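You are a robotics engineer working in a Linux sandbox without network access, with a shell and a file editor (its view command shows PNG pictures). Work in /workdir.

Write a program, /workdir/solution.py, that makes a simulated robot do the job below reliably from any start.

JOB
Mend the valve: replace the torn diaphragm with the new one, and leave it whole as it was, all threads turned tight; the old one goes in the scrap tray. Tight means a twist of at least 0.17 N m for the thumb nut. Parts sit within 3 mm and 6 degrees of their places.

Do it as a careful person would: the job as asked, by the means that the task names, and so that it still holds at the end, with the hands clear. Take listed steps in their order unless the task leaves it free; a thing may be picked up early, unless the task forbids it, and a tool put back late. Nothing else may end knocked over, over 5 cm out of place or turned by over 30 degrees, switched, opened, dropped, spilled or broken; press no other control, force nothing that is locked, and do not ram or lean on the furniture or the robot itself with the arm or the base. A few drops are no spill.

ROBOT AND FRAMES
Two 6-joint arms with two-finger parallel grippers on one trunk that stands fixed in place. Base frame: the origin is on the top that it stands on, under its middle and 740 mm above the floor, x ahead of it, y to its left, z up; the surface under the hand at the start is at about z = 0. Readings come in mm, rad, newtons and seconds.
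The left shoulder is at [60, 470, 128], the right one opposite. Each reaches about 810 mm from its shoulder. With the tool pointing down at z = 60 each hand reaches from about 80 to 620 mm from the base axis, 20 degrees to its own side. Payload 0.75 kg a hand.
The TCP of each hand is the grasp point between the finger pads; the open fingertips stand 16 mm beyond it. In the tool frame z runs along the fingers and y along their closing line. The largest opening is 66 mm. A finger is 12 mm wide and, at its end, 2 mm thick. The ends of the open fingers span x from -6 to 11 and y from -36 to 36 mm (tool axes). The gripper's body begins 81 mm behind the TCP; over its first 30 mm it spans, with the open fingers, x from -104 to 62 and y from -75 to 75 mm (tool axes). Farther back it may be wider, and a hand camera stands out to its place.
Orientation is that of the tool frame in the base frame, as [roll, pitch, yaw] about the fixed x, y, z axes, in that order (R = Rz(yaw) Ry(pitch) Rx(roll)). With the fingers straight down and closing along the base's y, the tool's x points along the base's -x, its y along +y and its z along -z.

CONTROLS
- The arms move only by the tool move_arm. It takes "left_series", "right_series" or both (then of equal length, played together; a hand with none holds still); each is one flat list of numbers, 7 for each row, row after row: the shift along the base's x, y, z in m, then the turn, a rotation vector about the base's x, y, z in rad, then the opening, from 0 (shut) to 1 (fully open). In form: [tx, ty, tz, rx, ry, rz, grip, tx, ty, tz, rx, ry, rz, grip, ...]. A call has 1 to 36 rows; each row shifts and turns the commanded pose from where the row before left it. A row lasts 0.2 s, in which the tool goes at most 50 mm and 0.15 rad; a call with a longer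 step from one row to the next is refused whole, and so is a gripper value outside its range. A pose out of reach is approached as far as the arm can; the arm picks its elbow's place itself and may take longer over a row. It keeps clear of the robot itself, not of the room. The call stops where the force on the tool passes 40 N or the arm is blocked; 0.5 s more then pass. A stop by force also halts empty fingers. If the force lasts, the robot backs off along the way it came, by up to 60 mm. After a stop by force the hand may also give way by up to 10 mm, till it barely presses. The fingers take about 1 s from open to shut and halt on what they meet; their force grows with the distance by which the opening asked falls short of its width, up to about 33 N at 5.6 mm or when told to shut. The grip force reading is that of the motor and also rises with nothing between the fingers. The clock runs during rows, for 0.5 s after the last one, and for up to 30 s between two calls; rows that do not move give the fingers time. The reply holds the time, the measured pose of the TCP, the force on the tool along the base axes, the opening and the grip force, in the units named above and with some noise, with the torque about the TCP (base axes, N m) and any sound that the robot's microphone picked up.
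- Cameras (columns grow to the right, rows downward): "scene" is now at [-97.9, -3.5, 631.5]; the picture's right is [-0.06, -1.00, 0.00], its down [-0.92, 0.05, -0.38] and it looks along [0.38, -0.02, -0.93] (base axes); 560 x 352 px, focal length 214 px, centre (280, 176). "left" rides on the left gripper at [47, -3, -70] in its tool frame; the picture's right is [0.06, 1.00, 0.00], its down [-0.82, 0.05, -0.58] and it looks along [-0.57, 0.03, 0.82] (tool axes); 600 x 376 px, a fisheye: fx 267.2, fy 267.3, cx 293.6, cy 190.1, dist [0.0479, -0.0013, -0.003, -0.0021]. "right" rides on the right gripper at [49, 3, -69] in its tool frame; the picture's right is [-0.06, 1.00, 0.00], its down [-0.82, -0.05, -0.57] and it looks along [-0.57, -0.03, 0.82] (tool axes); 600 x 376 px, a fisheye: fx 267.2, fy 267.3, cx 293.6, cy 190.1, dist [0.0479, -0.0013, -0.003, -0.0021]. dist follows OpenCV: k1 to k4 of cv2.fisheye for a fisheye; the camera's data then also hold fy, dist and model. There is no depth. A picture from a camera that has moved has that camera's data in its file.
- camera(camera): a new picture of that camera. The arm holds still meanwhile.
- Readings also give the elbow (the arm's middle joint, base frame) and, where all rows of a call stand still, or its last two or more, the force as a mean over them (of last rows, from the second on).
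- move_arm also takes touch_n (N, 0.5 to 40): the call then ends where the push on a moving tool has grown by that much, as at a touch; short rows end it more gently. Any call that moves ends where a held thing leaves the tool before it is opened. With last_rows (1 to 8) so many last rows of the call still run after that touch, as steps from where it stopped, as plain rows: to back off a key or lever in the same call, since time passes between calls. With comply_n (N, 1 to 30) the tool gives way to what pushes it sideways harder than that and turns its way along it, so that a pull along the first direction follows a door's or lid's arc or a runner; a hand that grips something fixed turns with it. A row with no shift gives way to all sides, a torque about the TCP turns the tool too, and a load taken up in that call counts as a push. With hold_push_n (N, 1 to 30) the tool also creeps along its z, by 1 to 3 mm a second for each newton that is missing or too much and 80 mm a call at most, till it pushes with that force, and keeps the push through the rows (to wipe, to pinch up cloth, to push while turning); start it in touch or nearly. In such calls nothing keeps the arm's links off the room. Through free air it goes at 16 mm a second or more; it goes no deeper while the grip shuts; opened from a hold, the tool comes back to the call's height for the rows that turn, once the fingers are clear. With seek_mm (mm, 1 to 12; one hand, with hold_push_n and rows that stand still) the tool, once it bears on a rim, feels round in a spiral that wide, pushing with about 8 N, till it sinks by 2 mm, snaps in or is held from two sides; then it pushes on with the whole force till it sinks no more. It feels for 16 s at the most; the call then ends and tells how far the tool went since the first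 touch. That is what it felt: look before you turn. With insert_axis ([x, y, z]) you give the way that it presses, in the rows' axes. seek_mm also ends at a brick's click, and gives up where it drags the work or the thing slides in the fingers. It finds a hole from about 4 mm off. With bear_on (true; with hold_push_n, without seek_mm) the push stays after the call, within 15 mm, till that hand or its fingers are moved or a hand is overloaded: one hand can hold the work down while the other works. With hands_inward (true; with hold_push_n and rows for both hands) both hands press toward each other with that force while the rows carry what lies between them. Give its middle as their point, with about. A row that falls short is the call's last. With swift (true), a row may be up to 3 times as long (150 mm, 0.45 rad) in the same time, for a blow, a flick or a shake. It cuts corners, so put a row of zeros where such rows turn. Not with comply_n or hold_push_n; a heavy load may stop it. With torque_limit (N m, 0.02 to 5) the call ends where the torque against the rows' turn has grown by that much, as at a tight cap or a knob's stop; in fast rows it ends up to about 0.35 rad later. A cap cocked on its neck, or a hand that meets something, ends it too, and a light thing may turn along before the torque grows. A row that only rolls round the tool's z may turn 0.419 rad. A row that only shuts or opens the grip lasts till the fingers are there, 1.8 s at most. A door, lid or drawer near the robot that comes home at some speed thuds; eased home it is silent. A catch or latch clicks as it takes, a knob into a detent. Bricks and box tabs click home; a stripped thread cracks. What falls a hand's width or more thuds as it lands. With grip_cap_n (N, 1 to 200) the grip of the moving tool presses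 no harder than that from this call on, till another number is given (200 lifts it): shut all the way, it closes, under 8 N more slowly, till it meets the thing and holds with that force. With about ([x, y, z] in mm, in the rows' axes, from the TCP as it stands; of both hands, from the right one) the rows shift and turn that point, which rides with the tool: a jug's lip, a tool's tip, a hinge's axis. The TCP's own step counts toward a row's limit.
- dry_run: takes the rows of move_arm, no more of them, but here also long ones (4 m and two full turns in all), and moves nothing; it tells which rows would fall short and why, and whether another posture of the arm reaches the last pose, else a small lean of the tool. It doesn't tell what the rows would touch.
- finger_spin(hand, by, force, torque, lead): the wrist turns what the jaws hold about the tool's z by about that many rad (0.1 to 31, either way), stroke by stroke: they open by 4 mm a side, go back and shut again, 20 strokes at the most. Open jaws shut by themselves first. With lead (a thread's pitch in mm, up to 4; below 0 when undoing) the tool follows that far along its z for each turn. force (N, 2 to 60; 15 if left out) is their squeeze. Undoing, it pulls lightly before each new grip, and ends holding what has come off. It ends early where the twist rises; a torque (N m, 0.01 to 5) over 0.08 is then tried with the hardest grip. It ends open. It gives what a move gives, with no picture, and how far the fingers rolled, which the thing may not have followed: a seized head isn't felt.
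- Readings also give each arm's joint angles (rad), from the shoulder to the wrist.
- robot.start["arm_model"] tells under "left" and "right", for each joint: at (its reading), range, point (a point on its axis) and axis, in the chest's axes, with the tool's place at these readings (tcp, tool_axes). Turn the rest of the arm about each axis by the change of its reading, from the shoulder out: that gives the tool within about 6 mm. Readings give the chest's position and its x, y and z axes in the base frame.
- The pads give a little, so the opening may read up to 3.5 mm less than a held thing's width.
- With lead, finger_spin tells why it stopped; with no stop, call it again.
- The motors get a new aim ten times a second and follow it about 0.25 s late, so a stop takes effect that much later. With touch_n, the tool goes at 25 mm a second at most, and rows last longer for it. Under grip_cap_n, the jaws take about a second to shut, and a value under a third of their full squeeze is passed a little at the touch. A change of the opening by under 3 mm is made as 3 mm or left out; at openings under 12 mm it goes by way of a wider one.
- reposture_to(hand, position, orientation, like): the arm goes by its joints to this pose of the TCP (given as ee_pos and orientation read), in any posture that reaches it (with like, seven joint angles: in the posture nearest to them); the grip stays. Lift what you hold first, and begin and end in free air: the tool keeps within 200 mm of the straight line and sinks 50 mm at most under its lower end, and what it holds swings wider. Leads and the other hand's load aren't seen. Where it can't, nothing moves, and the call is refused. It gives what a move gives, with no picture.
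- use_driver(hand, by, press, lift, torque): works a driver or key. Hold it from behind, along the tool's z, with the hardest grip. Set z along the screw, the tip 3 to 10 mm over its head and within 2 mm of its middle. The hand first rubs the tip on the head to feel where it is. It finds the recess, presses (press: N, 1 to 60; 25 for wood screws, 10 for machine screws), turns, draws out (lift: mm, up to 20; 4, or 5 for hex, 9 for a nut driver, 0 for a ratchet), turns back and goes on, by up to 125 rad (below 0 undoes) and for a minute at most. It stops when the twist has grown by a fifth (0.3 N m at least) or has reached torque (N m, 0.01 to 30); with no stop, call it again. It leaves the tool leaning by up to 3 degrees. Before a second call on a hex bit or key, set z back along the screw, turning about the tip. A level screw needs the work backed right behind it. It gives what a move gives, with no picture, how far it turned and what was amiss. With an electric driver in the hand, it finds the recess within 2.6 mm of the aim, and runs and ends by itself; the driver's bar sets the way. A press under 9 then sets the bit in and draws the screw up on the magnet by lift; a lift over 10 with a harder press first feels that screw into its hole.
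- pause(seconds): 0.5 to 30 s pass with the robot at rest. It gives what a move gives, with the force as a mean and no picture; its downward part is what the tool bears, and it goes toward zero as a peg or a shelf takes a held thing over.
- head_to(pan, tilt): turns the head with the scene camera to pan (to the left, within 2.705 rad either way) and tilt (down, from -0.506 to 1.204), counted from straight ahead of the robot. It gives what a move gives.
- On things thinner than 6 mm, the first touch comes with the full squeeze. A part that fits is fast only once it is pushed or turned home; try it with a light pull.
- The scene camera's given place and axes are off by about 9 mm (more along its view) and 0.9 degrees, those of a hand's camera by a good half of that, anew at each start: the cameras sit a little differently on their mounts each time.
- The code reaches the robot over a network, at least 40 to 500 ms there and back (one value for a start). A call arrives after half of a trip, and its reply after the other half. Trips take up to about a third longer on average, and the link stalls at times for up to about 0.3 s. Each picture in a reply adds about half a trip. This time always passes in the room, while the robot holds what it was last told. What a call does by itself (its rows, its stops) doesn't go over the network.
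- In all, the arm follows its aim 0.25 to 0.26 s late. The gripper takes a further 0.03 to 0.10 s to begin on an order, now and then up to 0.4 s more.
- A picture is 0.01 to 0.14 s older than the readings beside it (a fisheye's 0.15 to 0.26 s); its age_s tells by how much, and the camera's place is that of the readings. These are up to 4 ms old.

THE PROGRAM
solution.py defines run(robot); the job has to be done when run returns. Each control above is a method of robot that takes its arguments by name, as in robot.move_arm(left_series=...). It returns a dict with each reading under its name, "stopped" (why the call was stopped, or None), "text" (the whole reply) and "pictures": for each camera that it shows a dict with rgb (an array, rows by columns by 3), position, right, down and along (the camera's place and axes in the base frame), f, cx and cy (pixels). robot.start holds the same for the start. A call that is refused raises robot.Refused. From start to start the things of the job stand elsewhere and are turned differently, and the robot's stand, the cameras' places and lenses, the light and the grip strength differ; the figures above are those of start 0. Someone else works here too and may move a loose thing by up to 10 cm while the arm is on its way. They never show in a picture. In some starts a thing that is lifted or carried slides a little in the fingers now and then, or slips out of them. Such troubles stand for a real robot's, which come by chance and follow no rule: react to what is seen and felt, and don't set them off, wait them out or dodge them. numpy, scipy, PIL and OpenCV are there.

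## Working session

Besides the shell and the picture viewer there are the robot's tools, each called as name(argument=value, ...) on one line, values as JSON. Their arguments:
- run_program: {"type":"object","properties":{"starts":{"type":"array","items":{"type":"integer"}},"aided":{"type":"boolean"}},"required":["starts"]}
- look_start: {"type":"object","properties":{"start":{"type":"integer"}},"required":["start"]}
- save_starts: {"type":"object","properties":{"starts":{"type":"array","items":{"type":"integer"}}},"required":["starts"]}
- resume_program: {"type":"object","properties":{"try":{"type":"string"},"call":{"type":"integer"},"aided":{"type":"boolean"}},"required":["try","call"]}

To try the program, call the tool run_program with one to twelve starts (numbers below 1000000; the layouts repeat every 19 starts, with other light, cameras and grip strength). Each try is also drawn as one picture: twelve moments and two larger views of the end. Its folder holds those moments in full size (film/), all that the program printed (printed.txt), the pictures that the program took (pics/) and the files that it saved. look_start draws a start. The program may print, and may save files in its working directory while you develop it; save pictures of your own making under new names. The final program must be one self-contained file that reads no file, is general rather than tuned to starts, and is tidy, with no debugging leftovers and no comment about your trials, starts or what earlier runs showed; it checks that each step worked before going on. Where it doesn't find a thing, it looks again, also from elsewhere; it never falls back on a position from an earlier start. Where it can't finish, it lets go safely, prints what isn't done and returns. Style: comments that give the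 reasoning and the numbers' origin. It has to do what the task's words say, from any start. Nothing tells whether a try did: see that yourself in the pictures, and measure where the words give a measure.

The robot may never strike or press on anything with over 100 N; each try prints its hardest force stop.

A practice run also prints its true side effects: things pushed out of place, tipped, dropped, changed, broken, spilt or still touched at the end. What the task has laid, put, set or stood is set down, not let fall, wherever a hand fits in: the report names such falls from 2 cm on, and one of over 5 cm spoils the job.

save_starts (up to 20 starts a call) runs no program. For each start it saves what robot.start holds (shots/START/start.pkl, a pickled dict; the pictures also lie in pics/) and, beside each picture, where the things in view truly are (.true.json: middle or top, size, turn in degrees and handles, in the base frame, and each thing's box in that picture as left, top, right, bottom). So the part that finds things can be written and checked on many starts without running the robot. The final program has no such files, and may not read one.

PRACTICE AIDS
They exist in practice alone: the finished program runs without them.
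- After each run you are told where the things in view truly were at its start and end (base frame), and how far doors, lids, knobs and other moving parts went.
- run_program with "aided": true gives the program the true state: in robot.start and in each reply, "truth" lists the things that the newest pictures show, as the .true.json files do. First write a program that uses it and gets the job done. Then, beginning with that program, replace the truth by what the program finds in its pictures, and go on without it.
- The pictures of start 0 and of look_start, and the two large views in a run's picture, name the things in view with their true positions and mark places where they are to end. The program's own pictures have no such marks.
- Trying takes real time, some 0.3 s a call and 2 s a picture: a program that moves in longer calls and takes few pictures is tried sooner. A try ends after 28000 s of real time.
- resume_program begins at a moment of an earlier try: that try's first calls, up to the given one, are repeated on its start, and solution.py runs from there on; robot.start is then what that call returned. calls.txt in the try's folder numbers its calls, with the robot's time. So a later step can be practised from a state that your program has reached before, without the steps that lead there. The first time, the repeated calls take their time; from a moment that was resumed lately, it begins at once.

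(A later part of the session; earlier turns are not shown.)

```bash
cd /workdir; python3 -c "
import json,pickle
import numpy as np, cv2
ims=[]
for s in range(19):
    t=json.load(open(f'shots/{s}/pics/000_scene.true.json'))
    d=pickle.load(open(f'shots/{s}/start.pkl','rb'))
    print(s, d['left_ee_pos'], d['right_ee_pos'], d['head pan, tilt'], d['pictures']['scene']['position'],d['pictures']['scene']['f'], d['chest position'])
    print('   ',t)
    ims.append(d['pictures']['scene']['rgb'])
ims.append(ims[0]*0)
for k in range(0,20,10):
  pass
m=np.vstack([np.hstack(ims[i*4:i*4+4]) for i in range(5)])
cv2.imwrite('m.png',m[...,::-1])
" | cut -c1-1500
```

```text
0 [352.8, 303.6, 292.0] [300.7, -470.3, 324.7] [-0.056, 1.182] [-97.9  -3.5 631.5] 214.2 [-0.1, -0.0, 128.0]
    {'time_s': 0.0, 'things': [{'name': 'new diaphragm', 'centre': [143.0, 216.0, 12.0], 'size': [58.0, 58.0, 24.0], 'yaw': 10.0, 'tilt': 0, 'foot_top_z': [0.0, 24.0], 'box': [198, 180, 217, 197]}, {'name': 'valve bonnet', 'centre': [260.0, 100.0, 106.0], 'size': [108.0, 108.0, 72.0], 'yaw': -90.0, 'tilt': 0, 'foot_top_z': [70.0, 142.0], 'box': [223, 126, 259, 160]}, {'name': 'thumb nut', 'centre': [218.0, 142.0, 85.0], 'size': [25.0, 25.0, 15.0], 'yaw': -90.0, 'tilt': 0, 'foot_top_z': [78.0, 93.0], 'box': [221, 149, 231, 158]}, {'name': 'thumb nut', 'centre': [302.0, 142.0, 85.0], 'size': [25.0, 25.0, 15.0], 'yaw': -90.0, 'tilt': 0, 'foot_top_z': [78.0, 93.0], 'box': [223, 125, 232, 134]}, {'name': 'thumb nut', 'centre': [218.0, 58.0, 85.0], 'size': [25.0, 25.0, 15.0], 'yaw': -90.0, 'tilt': 0, 'foot_top_z': [78.0, 93.0], 'box': [250, 148, 259, 157]}, {'name': 'thumb nut', 'centre': [302.0, 58.0, 85.0], 'size': [25.0, 25.0, 15.0], 'yaw': -90.0, 'tilt': 0, 'foot_top_z': [78.0, 93.0], 'box': [250, 124, 258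, 133]}, {'name': 'scrap tray', 'top': [227.0, -143.0, 4.0], 'size': [104.0, 104.0], 'yaw': -54.0}, {'name': 'leaflet', 'centre': [495.0, 97.0, 133.0], 'size': [420.0, 193.0, 265.0], 'yaw': -92.0, 'tilt': 0, 'foot_top_z': [0.0, 265.0], 'box': [158, 16, 309, 121]}]}
1 [274.6, 89.1, 290.4] [269.4, -101.6, 290.9] [-0.532, 0.983] [-92.9 -39.6 645.4] 240.0 [-0.1, -0.1, 127.9]
    {'time_s': 0.0, 'things': [{'name': 'new diaphragm', 'centre': [101.0, -89.0, 12.0], 'size': [58.0, 58.0, 24.0], 'yaw': 87.0, 'tilt': 0, 'foot_top_z': [0.0, 24.0], 'box': [251, 239, 273, 261]}, {'name': 'valve bonnet', 'centre': [210.0, 50.0, 106.0], 'size': [108.0, 108.0, 72.0], 'yaw': -90.0, 'tilt': 0, 'foot_top_z': [70.0, 142.0], 'box': [164, 208, 219, 263]}, {'name': 'thumb nut', 'centre': [168.0, 92.0, 85.0], 'size': [25.0, 25.0, 15.0], 'yaw': -90.0, 'tilt': 0, 'foot_top_z': [78.0, 93.0], 'box': [170, 248, 183, 260]}, {'name': 'thumb nut', 'centre': [252.0, 92.0, 85.0], 'size': [25.0, 25.0, 15.0], 'yaw': -90.0, 'tilt': 0, 'foot_top_z': [78.0, 93.0], 'box': [161, 219, 173, 229]}, {'name': 'thumb nut', 'centre': [168.0, 8.0, 85.0], 'size': [25.0, 25.0, 15.0], 'yaw': -90.0, 'tilt': 0, 'foot_top_z': [78.0, 93.0], 'box': [205, 230, 217, 241]}, {'name': 'thumb nut', 'centre': [252.0, 8.0, 85.0], 'size': [25.0, 25.0, 15.0], 'yaw': -90.0, 'tilt': 0, 'foot_top_z': [78.0, 93.0], 'box': [194, 203, 204, 214]}, {'name': 'scrap tray', 'top': [151.0, -244.0, 4.0], 'size': [104.0, 104.0], 'yaw': 60.0}, {'name': 'leaflet', 'centre': [458.0, 190.0, 133.0], 'size': [420.0, 193.0, 265.0], 'yaw': -77.0, 'tilt': 0, 'foot_top_z': [0.0, 265.0], 'box': [0, 85, 202, 268]}, {'name': 'scrap tray', 'centre': [151.0, -244.0, 11.0], 'size': [120.0, 120.0, 22.0], 'yaw': 60.0, 'tilt': 0, 'foot_top_z': [0.0, 22.0], 'box': [280,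 187, 323, 228]}]}
2 [246.4, 338.8, 345.2] [300.7, -470.2, 324.8] [0.15, 1.126] [-94.  10. 635.] 252.5 [0.1, 0.1, 128.1]
    {'time_s': 0.0, 'things': [{'name': 'new diaphragm', 'centre': [33.0, 138.0, 12.0], 'size': [58.0, 58.0, 24.0], 'yaw': 1.0, 'tilt': 0, 'foot_top_z': [0.0, 24.0], 'box': [225, 224, 248, 248]}, {'name': 'valve bonnet', 'centre': [210.0, 150.0, 106.0], 'size': [108.0, 108.0, 72.0], 'yaw': -90.0, 'tilt': 0, 'foot_top_z': [70.0, 142.0], 'box': [217, 140, 268, 182]}, {'name': 'thumb nut', 'centre': [168.0, 192.0, 85.0], 'size': [25.0, 25.0, 15.0], 'yaw': -90.0, 'tilt': 0, 'foot_top_z': [78.0, 93.0], 'box': [216, 164, 227, 175]}, {'name': 'thumb nut', 'centre': [252.0, 192.0, 85.0], 'size': [25.0, 25.0, 15.0], 'yaw': -90.0, 'tilt': 0, 'foot_top_z': [78.0, 93.0], 'box': [225, 136, 235, 146]}, {'name': 'thumb nut', 'centre': [168.0, 108.0, 85.0], 'size': [25.0, 25.0, 15.0], 'yaw': -90.0, 'tilt': 0, 'foot_top_z': [78.0, 93.0], 'box': [251, 169, 261, 180]}, {'name': 'thumb nut', 'centre': [252.0, 108.0, 85.0], 'size': [25.0, 25.0, 15.0], 'yaw': -90.0, 'tilt': 0, 'foot_top_z': [78.0, 93.0], 'box': [257, 140, 267, 150]}, {'name': 'scrap tray', 'top': [180.0, -180.0, 4.0], 'size': [104.0, 104.0], 'yaw': -90.0}, {'name': 'leaflet', 'centre': [452.0, 220.0, 133.0], 'size': [420.0, 193.0, 265.0], 'yaw': -87.0, 'tilt': 0, 'foot_top_z': [0.0, 265.0], 'box': [142, 2, 318, 133]}, {'name': 'scrap tray', 'centre': [180.0, -180.0, 11.0], 'size': [120.0, 120.0, 22.0], 'yaw': -90.0, 'tilt': 0, 'foot_top_z': [0.0, 22.0], 'box': [342, 174, 392, 224]}]}
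3 [396.4, 470.4, 286.9] [319.1, -341.9, 292.1] [0.183, 1.049] [-88.4  13.3 640.3] 248.4 [-0.1, -0.0, 127.9]
    {'time_s': 0.0, 'things': [{'name': 'new diaphragm', 'centre': [313.0, -44.0, 12.0], 'size': [58.0, 58.0, 24.0], 'yaw': 87.0, 'tilt': 0, 'foot_top_z': [0.0, 24.0], 'box': [317, 161, 337, 178]}, {'name': 'valve bonnet', 'centre': [90.0, -150.0, 106.0], 'size': [108.0, 108.0, 72.0], 'yaw': 90.0, 'tilt': 0, 'foot_top_z': [70.0, 142.0], 'box': [343, 216, 395, 272]}, {'name': 'thumb nut', 'centre': [132.0, -192.0, 85.0], 'size': [25.0, 25.0, 15.0], 'yaw': 90.0, 'tilt': 0, 'foot_top_z': [78.0, 93.0], 'box': [383, 220, 396, 232]}, {'name': 'thumb nut', 'centre': [48.0, -192.0, 85.0], 'size': [25.0, 25.0, 15.0], 'yaw': 90.0, 'tilt': 0, 'foot_top_z': [78.0, 93.0], 'box': [384, 257, 398, 270]}, {'name': 'thumb nut', 'centre': [132.0, -108.0, 85.0], 'size': [25.0, 25.0, 15.0], 'yaw': 90.0, 'tilt': 0, 'foot_top_z': [78.0, 93.0], 'box': [347, 214, 358, 226]}, {'name': 'thumb nut', 'centre': [48.0, -108.0, 85.0], 'size': [25.0, 25.0, 15.0], 'yaw': 90.0, 'tilt': 0, 'foot_top_z': [78.0, 93.0], 'box': [345, 250, 357, 263]}, {'name': 'scrap tray', 'top': [120.0, 180.0, 4.0], 'size': [104.0, 104.0], 'yaw': 90.0}]}
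4 [315.1, 275.2, 292.2] [300.2, -470.4, 324.1] [0.157, 1.201] [-100.2    9.4  630.3] 286.0 [0.1, -0.0, 128.1]
    {'time_s': 0.0, 'things': [{'name': 'new diaphragm', 'centre': [257.0, -30.0, 12.0], 'size': [58.0, 58.0, 24.0], 'yaw': -120.0, 'tilt': 0, 'foot_top_z': [0.0, 24.0], 'box': [309, 129, 333, 151]}, {'name': 'valve bonnet', 'centre': [210.0, 150.0, 106.0], 'size': [108.0, 108.0, 72.0], 'yaw': -90.0, 'tilt': 0, 'foot_top_z': [70.0, 142.0], 'box': [212, 109, 270, 158]}, {'name': 'thumb nut', 'centre': [168.0, 192.0, 85.0], 'size': [25.0, 25.0, 15.0], 'yaw': -90.0, 'tilt': 0, 'foot_top_z': [78.0, 93.0], 'box': [211, 137, 224, 150]}, {'name': 'thumb nut', 'centre': [252.0, 192.0, 85.0], 'size': [25.0, 25.0, 15.0], 'yaw': -90.0, 'tilt': 0, 'foot_top_z': [78.0, 93.0], 'box': [220, 104, 232, 116]}, {'name': 'thumb nut', 'centre': [168.0, 108.0, 85.0], 'size': [25.0, 25.0, 15.0], 'yaw': -90.0, 'tilt': 0, 'foot_top_z': [78.0, 93.0], 'box': [250, 142, 263, 155]}, {'name': 'thumb nut', 'centre': [252.0, 108.0, 85.0], 'size': [25.0, 25.0, 15.0], 'yaw': -90.0, 'tilt': 0, 'foot_top_z': [78.0, 93.0], 'box': [258, 109, 269, 121]}, {'name': 'scrap tray', 'top': [180.0, -180.0, 4.0], 'size': [104.0, 104.0], 'yaw': -90.0}, {'name': 'leaflet', 'centre': [408.0, 258.0, 133.0], 'size': [420.0, 193.0, 265.0], 'yaw': -96.0, 'tilt': 0, 'foot_top_z': [0.0, 265.0], 'box': [115, 0, 307, 123]}, {'name': 'scrap tray', 'centre': [180.0, -180.0, 11.0], 'size': [120.0, 120.0, 22.0], 'yaw': -90.0, 'tilt': 0, 'foot_top_z': [0.0, 22.0], 'box': [356, 148, 412, 205]}]}
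5 [300.0, 187.3, 313.3] [278.2, -77.7, 290.2] [-0.103, 1.201] [-99.8  -6.1 630.3] 252.8 [-0.1, 0.2, 128.1]
    {'time_s': 0.0, 'things': [{'name': 'new diaphragm', 'centre': [262.0, -8.0, 12.0], 'size': [58.0, 58.0, 24.0], 'yaw': 106.0, 'tilt': 0, 'foot_top_z': [0.0, 24.0], 'box': [261, 124, 281, 143]}, {'name': 'valve bonnet', 'centre': [160.0, 100.0, 106.0], 'size': [108.0, 108.0, 72.0], 'yaw': -90.0, 'tilt': 0, 'foot_top_z': [70.0, 142.0], 'box': [206, 137, 253, 181]}, {'name': 'thumb nut', 'centre': [118.0, 142.0, 85.0], 'size': [25.0, 25.0, 15.0], 'yaw': -90.0, 'tilt': 0, 'foot_top_z': [78.0, 93.0], 'box': [204, 168, 216, 180]}, {'name': 'thumb nut', 'centre': [202.0, 142.0, 85.0], 'size': [25.0, 25.0, 15.0], 'yaw': -90.0, 'tilt': 0, 'foot_top_z': [78.0, 93.0], 'box': [205, 136, 216, 147]}, {'name': 'thumb nut', 'centre': [118.0, 58.0, 85.0], 'size': [25.0, 25.0, 15.0], 'yaw': -90.0, 'tilt': 0, 'foot_top_z': [78.0, 93.0], 'box': [241, 165, 252, 176]}, {'name': 'thumb nut', 'centre': [202.0, 58.0, 85.0], 'size': [25.0, 25.0, 15.0], 'yaw': -90.0, 'tilt': 0, 'foot_top_z': [78.0, 93.0], 'box': [240, 134, 250, 144]}, {'name': 'scrap tray', 'top': [130.0, -230.0, 4.0], 'size': [104.0, 104.0], 'yaw': -90.0}, {'name': 'leaflet', 'centre': [448.0, 100.0, 133.0], 'size': [420.0, 193.0, 265.0], 'yaw': -88.0, 'tilt': 0, 'foot_top_z': [0.0, 265.0], 'box': [125, 0, 303, 117]}, {'name': 'scrap tray', 'centre': [130.0, -230.0, 11.0], 'size': [120.0, 120.0, 22.0], 'yaw': -90.0, 'tilt': 0, 'foot_top_z': [0.0, 22.0], 'box': [332, 145, 386, 192]}]}
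6 [355.6, 350.7, 291.9] [300.6, -470.2, 324.4] [0.393, 1.117] [-96.   26.5 632. ] 250.0 [-0.1, -0.0, 128.0]
    {'time_s': 0.0, 'things': [{'name': 'new diaphragm', 'centre': [114.0, 117.0, 12.0], 'size': [58.0, 58.0, 24.0], 'yaw': -58.0, 'tilt': 0, 'foot_top_z': [0.0, 24.0], 'box': [270, 192, 291, 213]}, {'name': 'valve bonnet', 'centre': [310.0, 150.0, 106.0], 'size': [108.0, 108.0, 72.0], 'yaw': -90.0, 'tilt': 0, 'foot_top_z': [70.0, 142.0], 'box': [271, 109, 320, 151]}, {'name': 'thumb nut', 'centre': [268.0, 192.0, 85.0], 'size': [25.0, 25.0, 15.0], 'yaw': -90.0, 'tilt': 0, 'foot_top_z': [78.0, 93.0], 'box': [272, 128, 281, 138]}, {'name': 'thumb nut', 'centre': [352.0, 192.0, 85.0], 'size': [25.0, 25.0, 15.0], 'yaw': -90.0, 'tilt': 0, 'foot_top_z': [78.0, 93.0], 'box': [283, 107, 292, 116]}, {'name': 'thumb nut', 'centre': [268.0, 108.0, 85.0], 'size': [25.0, 25.0, 15.0], 'yaw': -90.0, 'tilt': 0, 'foot_top_z': [78.0, 93.0], 'box': [301, 138, 310, 147]}, {'name': 'thumb nut', 'centre': [352.0, 108.0, 85.0], 'size': [25.0, 25.0, 15.0], 'yaw': -90.0, 'tilt': 0, 'foot_top_z': [78.0, 93.0], 'box': [311, 115, 320, 124]}, {'name': 'scrap tray', 'top': [324.0, -69.0, 4.0], 'size': [104.0, 104.0], 'yaw': -133.0}, {'name': 'leaflet', 'centre': [547.0, 110.0, 133.0], 'size': [420.0, 193.0, 265.0], 'yaw': -92.0, 'tilt': 0, 'foot_top_z': [0.0, 265.0], 'box': [263, 0, 437, 135]}]}
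7 [292.4, 198.7, 291.5] [283.3, -56.3, 290.1] [-0.143, 1.201] [-100.    -8.6  630.3] 253.9 [0.1, 0.0, 128.0]
    {'time_s': 0.0, 'things': [{'name': 'new diaphragm', 'centre': [246.0, 37.0, 12.0], 'size': [58.0, 58.0, 24.0], 'yaw': 97.0, 'tilt': 0, 'foot_top_z': [0.0, 24.0], 'box': [232, 138, 252, 157]}, {'name': 'valve bonnet', 'centre': [160.0, 100.0, 106.0], 'size': [108.0, 108.0, 72.0], 'yaw': -90.0, 'tilt': 0, 'foot_top_z': [70.0, 142.0], 'box': [190, 145, 239, 194]}, {'name': 'thumb nut', 'centre': [118.0, 142.0, 85.0], 'size': [25.0, 25.0, 15.0], 'yaw': -90.0, 'tilt': 0, 'foot_top_z': [78.0, 93.0], 'box': [188, 179, 201, 191]}, {'name': 'thumb nut', 'centre': [202.0, 142.0, 85.0], 'size': [25.0, 25.0, 15.0], 'yaw': -90.0, 'tilt': 0, 'foot_top_z': [78.0, 93.0], 'box': [188, 146, 200, 158]}, {'name': 'thumb nut', 'centre': [118.0, 58.0, 85.0], 'size': [25.0, 25.0, 15.0], 'yaw': -90.0, 'tilt': 0, 'foot_top_z': [78.0, 93.0], 'box': [226, 175, 238, 186]}, {'name': 'thumb nut', 'centre': [202.0, 58.0, 85.0], 'size': [25.0, 25.0, 15.0], 'yaw': -90.0, 'tilt': 0, 'foot_top_z': [78.0, 93.0], 'box': [224, 142, 235, 153]}, {'name': 'scrap tray', 'top': [130.0, -230.0, 4.0], 'size': [104.0, 104.0], 'yaw': -90.0}, {'name': 'leaflet', 'centre': [409.0, 218.0, 133.0], 'size': [420.0, 193.0, 265.0], 'yaw': -88.0, 'tilt': 0, 'foot_top_z': [0.0, 265.0], 'box': [19, 0, 250, 146]}, {'name': 'scrap tray', 'centre': [130.0, -230.0, 11.0], 'size': [120.0, 120.0, 22.0], 'yaw': -90.0, 'tilt': 0, 'foot_top_z': [0.0, 22.0], 'box': [320, 147, 376, 197]}]}
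8 [328.1, 323.1, 315.1] [300.5, -470.1, 324.4] [0.021, 0.983] [-82.2   1.7 645.4] 233.7 [0.2, -0.1, 128.0]
    {'time_s': 0.0, 'things': [{'name': 'new diaphragm', 'centre': [147.0, -33.0, 12.0], 'size': [58.0, 58.0, 24.0], 'yaw': -53.0, 'tilt': 0, 'foot_top_z': [0.0, 24.0], 'box': [284, 222, 305, 244]}, {'name': 'valve bonnet', 'centre': [210.0, 150.0, 106.0], 'size': [108.0, 108.0, 72.0], 'yaw': -90.0, 'tilt': 0, 'foot_top_z': [70.0, 142.0], 'box': [200, 180, 248, 219]}, {'name': 'thumb nut', 'centre': [168.0, 192.0, 85.0], 'size': [25.0, 25.0, 15.0], 'yaw': -90.0, 'tilt': 0, 'foot_top_z': [78.0, 93.0], 'box': [199, 206, 211, 217]}, {'name': 'thumb nut', 'centre': [252.0, 192.0, 85.0], 'size': [25.0, 25.0, 15.0], 'yaw': -90.0, 'tilt': 0, 'foot_top_z': [78.0, 93.0], 'box': [206, 177, 216, 187]}, {'name': 'thumb nut', 'centre': [168.0, 108.0, 85.0], 'size': [25.0, 25.0, 15.0], 'yaw': -90.0, 'tilt': 0, 'foot_top_z': [78.0, 93.0], 'box': [234, 207, 244, 218]}, {'name': 'thumb nut', 'centre': [252.0, 108.0, 85.0], 'size': [25.0, 25.0, 15.0], 'yaw': -90.0, 'tilt': 0, 'foot_top_z': [78.0, 93.0], 'box': [237, 178, 248, 188]}, {'name': 'scrap tray', 'top': [180.0, -180.0, 4.0], 'size': [104.0, 104.0], 'yaw': -90.0}, {'name': 'leaflet', 'centre': [478.0, 152.0, 133.0], 'size': [420.0, 193.0, 265.0], 'yaw': -96.0, 'tilt': 0, 'foot_top_z': [0.0, 265.0], 'box': [155, 52, 309, 168]}, {'name': 'scrap tray', 'centre': [180.0, -180.0, 11.0], 'size': [120.0, 120.0, 22.0], 'yaw': -90.0, 'tilt': 0, 'foot_top_z': [0.0, 22.0], 'box': [324, 200, 374, 244]}]}
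9 [310.4, 168.6, 291.2] [276.8, -80.2, 290.7] [-0.14, 1.1] [-91.7  -9.7 636.8] 221.9 [0.0, 0.0, 128.0]
    {'time_s': 0.0, 'things': [{'name': 'new diaphragm', 'centre': [107.0, -112.0, 12.0], 'size': [58.0, 58.0, 24.0], 'yaw': -28.0, 'tilt': 0, 'foot_top_z': [0.0, 24.0], 'box': [293, 202, 312, 221]}, {'name': 'valve bonnet', 'centre': [160.0, 100.0, 106.0], 'size': [108.0, 108.0, 72.0], 'yaw': -90.0, 'tilt': 0, 'foot_top_z': [70.0, 142.0], 'box': [203, 174, 246, 217]}, {'name': 'thumb nut', 'centre': [118.0, 142.0, 85.0], 'size': [25.0, 25.0, 15.0], 'yaw': -90.0, 'tilt': 0, 'foot_top_z': [78.0, 93.0], 'box': [202, 205, 212, 215]}, {'name': 'thumb nut', 'centre': [202.0, 142.0, 85.0], 'size': [25.0, 25.0, 15.0], 'yaw': -90.0, 'tilt': 0, 'foot_top_z': [78.0, 93.0], 'box': [202, 176, 212, 186]}, {'name': 'thumb nut', 'centre': [118.0, 58.0, 85.0], 'size': [25.0, 25.0, 15.0], 'yaw': -90.0, 'tilt': 0, 'foot_top_z': [78.0, 93.0], 'box': [235, 201, 245, 211]}, {'name': 'thumb nut', 'centre': [202.0, 58.0, 85.0], 'size': [25.0, 25.0, 15.0], 'yaw': -90.0, 'tilt': 0, 'foot_top_z': [78.0, 93.0], 'box': [233, 172, 243, 182]}, {'name': 'scrap tray', 'top': [130.0, -230.0, 4.0], 'size': [104.0, 104.0], 'yaw': -90.0}, {'name': 'leaflet', 'centre': [384.0, 229.0, 133.0], 'size': [420.0, 193.0, 265.0], 'yaw': -81.0, 'tilt': 0, 'foot_top_z': [0.0, 265.0], 'box': [55, 55, 255, 188]}, {'name': 'scrap tray', 'centre': [130.0, -230.0, 11.0], 'size': [120.0, 120.0, 22.0], 'yaw': -90.0, 'tilt': 0, 'foot_top_z': [0.0, 22.0], 'box': [316, 177, 365, 220]}]}
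10 [272.8, 225.6, 326.9] [300.6, -469.6, 324.9] [-0.279, 1.197] [-101.6  -16.8  630.5] 278.5 [0.1, 0.1, 128.0]
    {'time_s': 0.0, 'things': [{'name': 'new diaphragm', 'centre': [119.0, -46.0, 12.0], 'size': [58.0, 58.0, 24.0], 'yaw': 129.0, 'tilt': 0, 'foot_top_z': [0.0, 24.0], 'box': [256, 171, 281, 195]}, {'name': 'valve bonnet', 'centre': [210.0, 150.0, 106.0], 'size': [108.0, 108.0, 72.0], 'yaw': -90.0, 'tilt': 0, 'foot_top_z': [70.0, 142.0], 'box': [140, 129, 197, 186]}, {'name': 'thumb nut', 'centre': [168.0, 192.0, 85.0], 'size': [25.0, 25.0, 15.0], 'yaw': -90.0, 'tilt': 0, 'foot_top_z': [78.0, 93.0], 'box': [140, 170, 154, 183]}, {'name': 'thumb nut', 'centre': [252.0, 192.0, 85.0], 'size': [25.0, 25.0, 15.0], 'yaw': -90.0, 'tilt': 0, 'foot_top_z': [78.0, 93.0], 'box': [136, 135, 149, 148]}, {'name': 'thumb nut', 'centre': [168.0, 108.0, 85.0], 'size': [25.0, 25.0, 15.0], 'yaw': -90.0, 'tilt': 0, 'foot_top_z': [78.0, 93.0], 'box': [181, 160, 195, 173]}, {'name': 'thumb nut', 'centre': [252.0, 108.0, 85.0], 'size': [25.0, 25.0, 15.0], 'yaw': -90.0, 'tilt': 0, 'foot_top_z': [78.0, 93.0], 'box': [175, 126, 189, 138]}, {'name': 'scrap tray', 'top': [180.0, -180.0, 4.0], 'size': [104.0, 104.0], 'yaw': -90.0}, {'name': 'leaflet', 'centre': [430.0, 74.0, 133.0], 'size': [420.0, 193.0, 265.0], 'yaw': -100.0, 'tilt': 0, 'foot_top_z': [0.0, 265.0], 'box': [58, 0, 276, 127]}, {'name': 'scrap tray', 'centre': [180.0, -180.0, 11.0], 'size': [120.0, 120.0, 22.0], 'yaw': -90.0, 'tilt': 0, 'foot_top_z': [0.0, 22.0], 'box': [285, 117, 347, 173]}]}
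11 [302.1, 184.1, 291.0] [277.2, -78.6, 290.8] [-0.162, 0.925] [-79.2 -13.1 650. ] 280.7 [-0.1, -0.0, 127.9]
    {'time_s': 0.0, 'things': [{'name': 'new diaphragm', 'centre': [384.0, 24.0, 12.0], 'size': [58.0, 58.0, 24.0], 'yaw': 97.0, 'tilt': 0, 'foot_top_z': [0.0, 24.0], 'box': [235, 177, 256, 195]}, {'name': 'valve bonnet', 'centre': [260.0, 100.0, 106.0], 'size': [108.0, 108.0, 72.0], 'yaw': -90.0, 'tilt': 0, 'foot_top_z': [70.0, 142.0], 'box': [187, 194, 237, 241]}, {'name': 'thumb nut', 'centre': [218.0, 142.0, 85.0], 'size': [25.0, 25.0, 15.0], 'yaw': -90.0, 'tilt': 0, 'foot_top_z': [78.0, 93.0], 'box': [185, 226, 198, 238]}, {'name': 'thumb nut', 'centre': [302.0, 142.0, 85.0], 'size': [25.0, 25.0, 15.0], 'yaw': -90.0, 'tilt': 0, 'foot_top_z': [78.0, 93.0], 'box': [188, 194, 199, 205]}, {'name': 'thumb nut', 'centre': [218.0, 58.0, 85.0], 'size': [25.0, 25.0, 15.0], 'yaw': -90.0, 'tilt': 0, 'foot_top_z': [78.0, 93.0], 'box': [224, 221, 237, 233]}, {'name': 'thumb nut', 'centre': [302.0, 58.0, 85.0], 'size': [25.0, 25.0, 15.0], 'yaw': -90.0, 'tilt': 0, 'foot_top_z': [78.0, 93.0], 'box': [224, 189, 235, 201]}, {'name': 'scrap tray', 'top': [197.0, -118.0, 4.0], 'size': [104.0, 104.0], 'yaw': 83.0}, {'name': 'scrap tray', 'centre': [197.0, -118.0, 11.0], 'size': [120.0, 120.0, 22.0], 'yaw': 83.0, 'tilt': 0, 'foot_top_z': [0.0, 22.0], 'box': [283, 215, 337, 265]}, {'name': 'leaflet', 'centre': [556.0, 108.0, 133.0], 'size': [420.0, 193.0, 265.0], 'yaw': -90.0, 'tilt': 0, 'foot_top_z': [0.0, 265.0], 'box': [124, 52, 285, 177]}]}
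12 [272.4, 226.3, 332.0] [300.4, -470.7, 324.6] [0.246, 0.986] [-84.7  18.9 645.1] 216.9 [-0.0, 0.1, 128.1]
    {'time_s': 0.0, 'things': [{'name': 'new diaphragm', 'centre': [169.0, -35.0, 12.0], 'size': [58.0, 58.0, 24.0], 'yaw': -150.0, 'tilt': 0, 'foot_top_z': [0.0, 24.0], 'box': [305, 221, 324, 240]}, {'name': 'valve bonnet', 'centre': [210.0, 150.0, 106.0], 'size': [108.0, 108.0, 72.0], 'yaw': -90.0, 'tilt': 0, 'foot_top_z': [70.0, 142.0], 'box': [235, 176, 281, 214]}, {'name': 'thumb nut', 'centre': [168.0, 192.0, 85.0], 'size': [25.0, 25.0, 15.0], 'yaw': -90.0, 'tilt': 0, 'foot_top_z': [78.0, 93.0], 'box': [236, 196, 245, 205]}, {'name': 'thumb nut', 'centre': [252.0, 192.0, 85.0], 'size': [25.0, 25.0, 15.0], 'yaw': -90.0, 'tilt': 0, 'foot_top_z': [78.0, 93.0], 'box': [246, 172, 254, 181]}, {'name': 'thumb nut', 'centre': [168.0, 108.0, 85.0], 'size': [25.0, 25.0, 15.0], 'yaw': -90.0, 'tilt': 0, 'foot_top_z': [78.0, 93.0], 'box': [264, 202, 273, 212]}, {'name': 'thumb nut', 'centre': [252.0, 108.0, 85.0], 'size': [25.0, 25.0, 15.0], 'yaw': -90.0, 'tilt': 0, 'foot_top_z': [78.0, 93.0], 'box': [272, 178, 281, 187]}, {'name': 'scrap tray', 'top': [180.0, -180.0, 4.0], 'size': [104.0, 104.0], 'yaw': -90.0}, {'name': 'leaflet', 'centre': [465.0, 149.0, 133.0], 'size': [420.0, 193.0, 265.0], 'yaw': -89.0, 'tilt': 0, 'foot_top_z': [0.0, 265.0], 'box': [221, 72, 356, 178]}, {'name': 'scrap tray', 'centre': [180.0, -180.0, 11.0], 'size': [120.0, 120.0, 22.0], 'yaw': -90.0, 'tilt': 0, 'foot_top_z': [0.0, 22.0], 'box': [341, 214, 387, 264]}]}
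13 [293.3, 196.8, 291.2] [278.8, -75.9, 291.0] [0.082, 1.131] [-93.8   5.5 634.6] 256.8 [-0.0, -0.1, 128.0]
    {'time_s': 0.0, 'things': [{'name': 'new diaphragm', 'centre': [271.0, -164.0, 12.0], 'size': [58.0, 58.0, 24.0], 'yaw': 29.0, 'tilt': 0, 'foot_top_z': [0.0, 24.0], 'box': [339, 152, 360, 171]}, {'name': 'valve bonnet', 'centre': [160.0, 100.0, 106.0], 'size': [108.0, 108.0, 72.0], 'yaw': -90.0, 'tilt': 0, 'foot_top_z': [70.0, 142.0], 'box': [221, 158, 272, 203]}, {'name': 'thumb nut', 'centre': [118.0, 142.0, 85.0], 'size': [25.0, 25.0, 15.0], 'yaw': -90.0, 'tilt': 0, 'foot_top_z': [78.0, 93.0], 'box': [220, 186, 232, 198]}, {'name': 'thumb nut', 'centre': [202.0, 142.0, 85.0], 'size': [25.0, 25.0, 15.0], 'yaw': -90.0, 'tilt': 0, 'foot_top_z': [78.0, 93.0], 'box': [226, 154, 237, 165]}, {'name': 'thumb nut', 'centre': [118.0, 58.0, 85.0], 'size': [25.0, 25.0, 15.0], 'yaw': -90.0, 'tilt': 0, 'foot_top_z': [78.0, 93.0], 'box': [257, 189, 268, 200]}, {'name': 'thumb nut', 'centre': [202.0, 58.0, 85.0], 'size': [25.0, 25.0, 15.0], 'yaw': -90.0, 'tilt': 0, 'foot_top_z': [78.0, 93.0], 'box': [261, 156, 272, 168]}, {'name': 'scrap tray', 'top': [108.0, -133.0, 4.0], 'size': [104.0, 104.0], 'yaw': 15.0}, {'name': 'leaflet', 'centre': [383.0, 248.0, 133.0], 'size': [420.0, 193.0, 265.0], 'yaw': -96.0, 'tilt': 0, 'foot_top_z': [0.0, 265.0], 'box': [101, 12, 285, 156]}, {'name': 'scrap tray', 'centre': [108.0, -133.0, 11.0], 'size': [120.0, 120.0, 22.0], 'yaw': 15.0, 'tilt': 0, 'foot_top_z': [0.0, 22.0], 'box': [312, 189, 372, 244]}]}
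14 [297.6, 359.5, 292.3] [300.5, -470.1, 324.6] [-0.157, 1.1] [-91.9 -10.8 636.8] 215.1 [-0.1, -0.2, 128.0]
    {'time_s': 0.0, 'things': [{'name': 'new diaphragm', 'centre': [243.0, -24.0, 12.0], 'size': [58.0, 58.0, 24.0], 'yaw': -25.0, 'tilt': 0, 'foot_top_z': [0.0, 24.0], 'box': [265, 167, 282, 183]}, {'name': 'valve bonnet', 'centre': [160.0, 150.0, 106.0], 'size': [108.0, 108.0, 72.0], 'yaw': -90.0, 'tilt': 0, 'foot_top_z': [70.0, 142.0], 'box': [195, 178, 236, 220]}, {'name': 'thumb nut', 'centre': [118.0, 192.0, 85.0], 'size': [25.0, 25.0, 15.0], 'yaw': -90.0, 'tilt': 0, 'foot_top_z': [78.0, 93.0], 'box': [193, 208, 204, 218]}, {'name': 'thumb nut', 'centre': [202.0, 192.0, 85.0], 'size': [25.0, 25.0, 15.0], 'yaw': -90.0, 'tilt': 0, 'foot_top_z': [78.0, 93.0], 'box': [194, 180, 204, 189]}, {'name': 'thumb nut', 'centre': [118.0, 108.0, 85.0], 'size': [25.0, 25.0, 15.0], 'yaw': -90.0, 'tilt': 0, 'foot_top_z': [78.0, 93.0], 'box': [225, 203, 235, 213]}, {'name': 'thumb nut', 'centre': [202.0, 108.0, 85.0], 'size': [25.0, 25.0, 15.0], 'yaw': -90.0, 'tilt': 0, 'foot_top_z': [78.0, 93.0], 'box': [224, 176, 233, 185]}, {'name': 'scrap tray', 'top': [130.0, -180.0, 4.0], 'size': [104.0, 104.0], 'yaw': -90.0}, {'name': 'leaflet', 'centre': [363.0, 319.0, 133.0], 'size': [420.0, 193.0, 265.0], 'yaw': -100.0, 'tilt': 0, 'foot_top_z': [0.0, 265.0], 'box': [53, 85, 235, 184]}]}
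15 [278.3, 218.6, 292.0] [283.2, -56.9, 290.2] [-0.237, 1.052] [-89.4 -17.2 640.1] 258.9 [-0.0, -0.1, 128.1]
    {'time_s': 0.0, 'things': [{'name': 'new diaphragm', 'centre': [366.0, 129.0, 12.0], 'size': [58.0, 58.0, 24.0], 'yaw': 38.0, 'tilt': 0, 'foot_top_z': [0.0, 24.0], 'box': [176, 158, 197, 167]}, {'name': 'valve bonnet', 'centre': [260.0, 100.0, 106.0], 'size': [108.0, 108.0, 72.0], 'yaw': -90.0, 'tilt': 0, 'foot_top_z': [70.0, 142.0], 'box': [170, 161, 219, 209]}, {'name': 'thumb nut', 'centre': [218.0, 142.0, 85.0], 'size': [25.0, 25.0, 15.0], 'yaw': -90.0, 'tilt': 0, 'foot_top_z': [78.0, 93.0], 'box': [168, 194, 181, 206]}, {'name': 'thumb nut', 'centre': [302.0, 142.0, 85.0], 'size': [25.0, 25.0, 15.0], 'yaw': -90.0, 'tilt': 0, 'foot_top_z': [78.0, 93.0], 'box': [167, 165, 178, 176]}, {'name': 'thumb nut', 'centre': [218.0, 58.0, 85.0], 'size': [25.0, 25.0, 15.0], 'yaw': -90.0, 'tilt': 0, 'foot_top_z': [78.0, 93.0], 'box': [205, 187, 217, 198]}, {'name': 'thumb nut', 'centre': [302.0, 58.0, 85.0], 'size': [25.0, 25.0, 15.0], 'yaw': -90.0, 'tilt': 0, 'foot_top_z': [78.0, 93.0], 'box': [202, 158, 213, 168]}, {'name': 'scrap tray', 'top': [220.0, -136.0, 4.0], 'size': [104.0, 104.0], 'yaw': 79.0}, {'name': 'scrap tray', 'centre': [220.0, -136.0, 11.0], 'size': [120.0, 120.0, 22.0], 'yaw': 79.0, 'tilt': 0, 'foot_top_z': [0.0, 22.0], 'box': [266, 167, 314, 211]}, {'name': 'leaflet', 'centre': [540.0, 164.0, 133.0], 'size': [420.0, 193.0, 265.0], 'yaw': -86.0, 'tilt': 0, 'foot_top_z': [0.0, 265.0], 'box': [50, 21, 243, 165]}]}
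16 [344.7, 394.9, 291.9] [300.6, -470.3, 324.4] [0.017, 1.035] [-86.    1.3 641.4] 225.4 [0.1, 0.0, 128.0]
    {'time_s': 0.0, 'things': [{'name': 'new diaphragm', 'centre': [325.0, 127.0, 12.0], 'size': [58.0, 58.0, 24.0], 'yaw': 158.0, 'tilt': 0, 'foot_top_z': [0.0, 24.0], 'box': [231, 159, 249, 172]}, {'name': 'valve bonnet', 'centre': [210.0, 150.0, 106.0], 'size': [108.0, 108.0, 72.0], 'yaw': -90.0, 'tilt': 0, 'foot_top_z': [70.0, 142.0], 'box': [200, 170, 245, 206]}, {'name': 'thumb nut', 'centre': [168.0, 192.0, 85.0], 'size': [25.0, 25.0, 15.0], 'yaw': -90.0, 'tilt': 0, 'foot_top_z': [78.0, 93.0], 'box': [199, 193, 210, 203]}, {'name': 'thumb nut', 'centre': [252.0, 192.0, 85.0], 'size': [25.0, 25.0, 15.0], 'yaw': -90.0, 'tilt': 0, 'foot_top_z': [78.0, 93.0], 'box': [205, 167, 215, 176]}, {'name': 'thumb nut', 'centre': [168.0, 108.0, 85.0], 'size': [25.0, 25.0, 15.0], 'yaw': -90.0, 'tilt': 0, 'foot_top_z': [78.0, 93.0], 'box': [231, 194, 241, 204]}, {'name': 'thumb nut', 'centre': [252.0, 108.0, 85.0], 'size': [25.0, 25.0, 15.0], 'yaw': -90.0, 'tilt': 0, 'foot_top_z': [78.0, 93.0], 'box': [235, 167, 244, 176]}, {'name': 'scrap tray', 'top': [180.0, -180.0, 4.0], 'size': [104.0, 104.0], 'yaw': -90.0}, {'name': 'leaflet', 'centre': [490.0, 182.0, 133.0], 'size': [420.0, 193.0, 265.0], 'yaw': -89.0, 'tilt': 0, 'foot_top_z': [0.0, 265.0], 'box': [140, 49, 289, 150]}, {'name': 'scrap tray', 'centre': [180.0, -180.0, 11.0], 'size': [120.0, 120.0, 22.0], 'yaw': -90.0, 'tilt': 0, 'foot_top_z': [0.0, 22.0], 'box': [316, 188, 361, 228]}]}
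17 [328.7, 258.8, 291.6] [300.4, -469.6, 324.5] [0.014, 1.054] [-87.5   1.  639.9] 231.1 [-0.1, 0.0, 127.9]
    {'time_s': 0.0, 'things': [{'name': 'new diaphragm', 'centre': [266.0, -46.0, 12.0], 'size': [58.0, 58.0, 24.0], 'yaw': -142.0, 'tilt': 0, 'foot_top_z': [0.0, 24.0], 'box': [283, 174, 302, 191]}, {'name': 'valve bonnet', 'centre': [210.0, 150.0, 106.0], 'size': [108.0, 108.0, 72.0], 'yaw': -90.0, 'tilt': 0, 'foot_top_z': [70.0, 142.0], 'box': [197, 170, 243, 207]}, {'name': 'thumb nut', 'centre': [168.0, 192.0, 85.0], 'size': [25.0, 25.0, 15.0], 'yaw': -90.0, 'tilt': 0, 'foot_top_z': [78.0, 93.0], 'box': [196, 195, 207, 206]}, {'name': 'thumb nut', 'centre': [252.0, 192.0, 85.0], 'size': [25.0, 25.0, 15.0], 'yaw': -90.0, 'tilt': 0, 'foot_top_z': [78.0, 93.0], 'box': [202, 167, 212, 177]}, {'name': 'thumb nut', 'centre': [168.0, 108.0, 85.0], 'size': [25.0, 25.0, 15.0], 'yaw': -90.0, 'tilt': 0, 'foot_top_z': [78.0, 93.0], 'box': [229, 195, 240, 205]}, {'name': 'thumb nut', 'centre': [252.0, 108.0, 85.0], 'size': [25.0, 25.0, 15.0], 'yaw': -90.0, 'tilt': 0, 'foot_top_z': [78.0, 93.0], 'box': [233, 167, 242, 177]}, {'name': 'scrap tray', 'top': [180.0, -180.0, 4.0], 'size': [104.0, 104.0], 'yaw': -90.0}, {'name': 'leaflet', 'centre': [474.0, 274.0, 133.0], 'size': [420.0, 193.0, 265.0], 'yaw': -93.0, 'tilt': 0, 'foot_top_z': [0.0, 265.0], 'box': [108, 49, 262, 155]}, {'name': 'scrap tray', 'centre': [180.0, -180.0, 11.0], 'size': [120.0, 120.0, 22.0], 'yaw': -90.0, 'tilt': 0, 'foot_top_z': [0.0, 22.0], 'box': [318, 187, 366, 228]}]}
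18 [322.7, 265.7, 292.2] [300.2, -470.4, 324.2] [-0.269, 0.956] [-83.1 -21.1 647.4] 216.6 [0.1, 0.1, 127.9]
    {'time_s': 0.0, 'things': [{'name': 'new diaphragm', 'centre': [154.0, -58.0, 12.0], 'size': [58.0, 58.0, 24.0], 'yaw': -20.0, 'tilt': 0, 'foot_top_z': [0.0, 24.0], 'box': [265, 228, 284, 247]}, {'name': 'valve bonnet', 'centre': [210.0, 150.0, 106.0], 'size': [108.0, 108.0, 72.0], 'yaw': -90.0, 'tilt': 0, 'foot_top_z': [70.0, 142.0], 'box': [175, 206, 218, 252]}, {'name': 'thumb nut', 'centre': [168.0, 192.0, 85.0], 'size': [25.0, 25.0, 15.0], 'yaw': -90.0, 'tilt': 0, 'foot_top_z': [78.0, 93.0], 'box': [173, 239, 184, 250]}, {'name': 'thumb nut', 'centre': [252.0, 192.0, 85.0], 'size': [25.0, 25.0, 15.0], 'yaw': -90.0, 'tilt': 0, 'foot_top_z': [78.0, 93.0], 'box': [174, 211, 184, 221]}, {'name': 'thumb nut', 'centre': [168.0, 108.0, 85.0], 'size': [25.0, 25.0, 15.0], 'yaw': -90.0, 'tilt': 0, 'foot_top_z': [78.0, 93.0], 'box': [207, 231, 217, 242]}, {'name': 'thumb nut', 'centre': [252.0, 108.0, 85.0], 'size': [25.0, 25.0, 15.0], 'yaw': -90.0, 'tilt': 0, 'foot_top_z': [78.0, 93.0], 'box': [204, 204, 214, 214]}, {'name': 'scrap tray', 'top': [180.0, -180.0, 4.0], 'size': [104.0, 104.0], 'yaw': -90.0}, {'name': 'leaflet', 'centre': [466.0, 85.0, 133.0], 'size': [420.0, 193.0, 265.0], 'yaw': -82.0, 'tilt': 0, 'foot_top_z': [0.0, 265.0], 'box': [122, 85, 278, 210]}, {'name': 'scrap tray', 'centre': [180.0, -180.0, 11.0], 'size': [120.0, 120.0, 22.0], 'yaw': -90.0, 'tilt': 0, 'foot_top_z': [0.0, 22.0], 'box': [287, 197, 335, 241]}]}
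```

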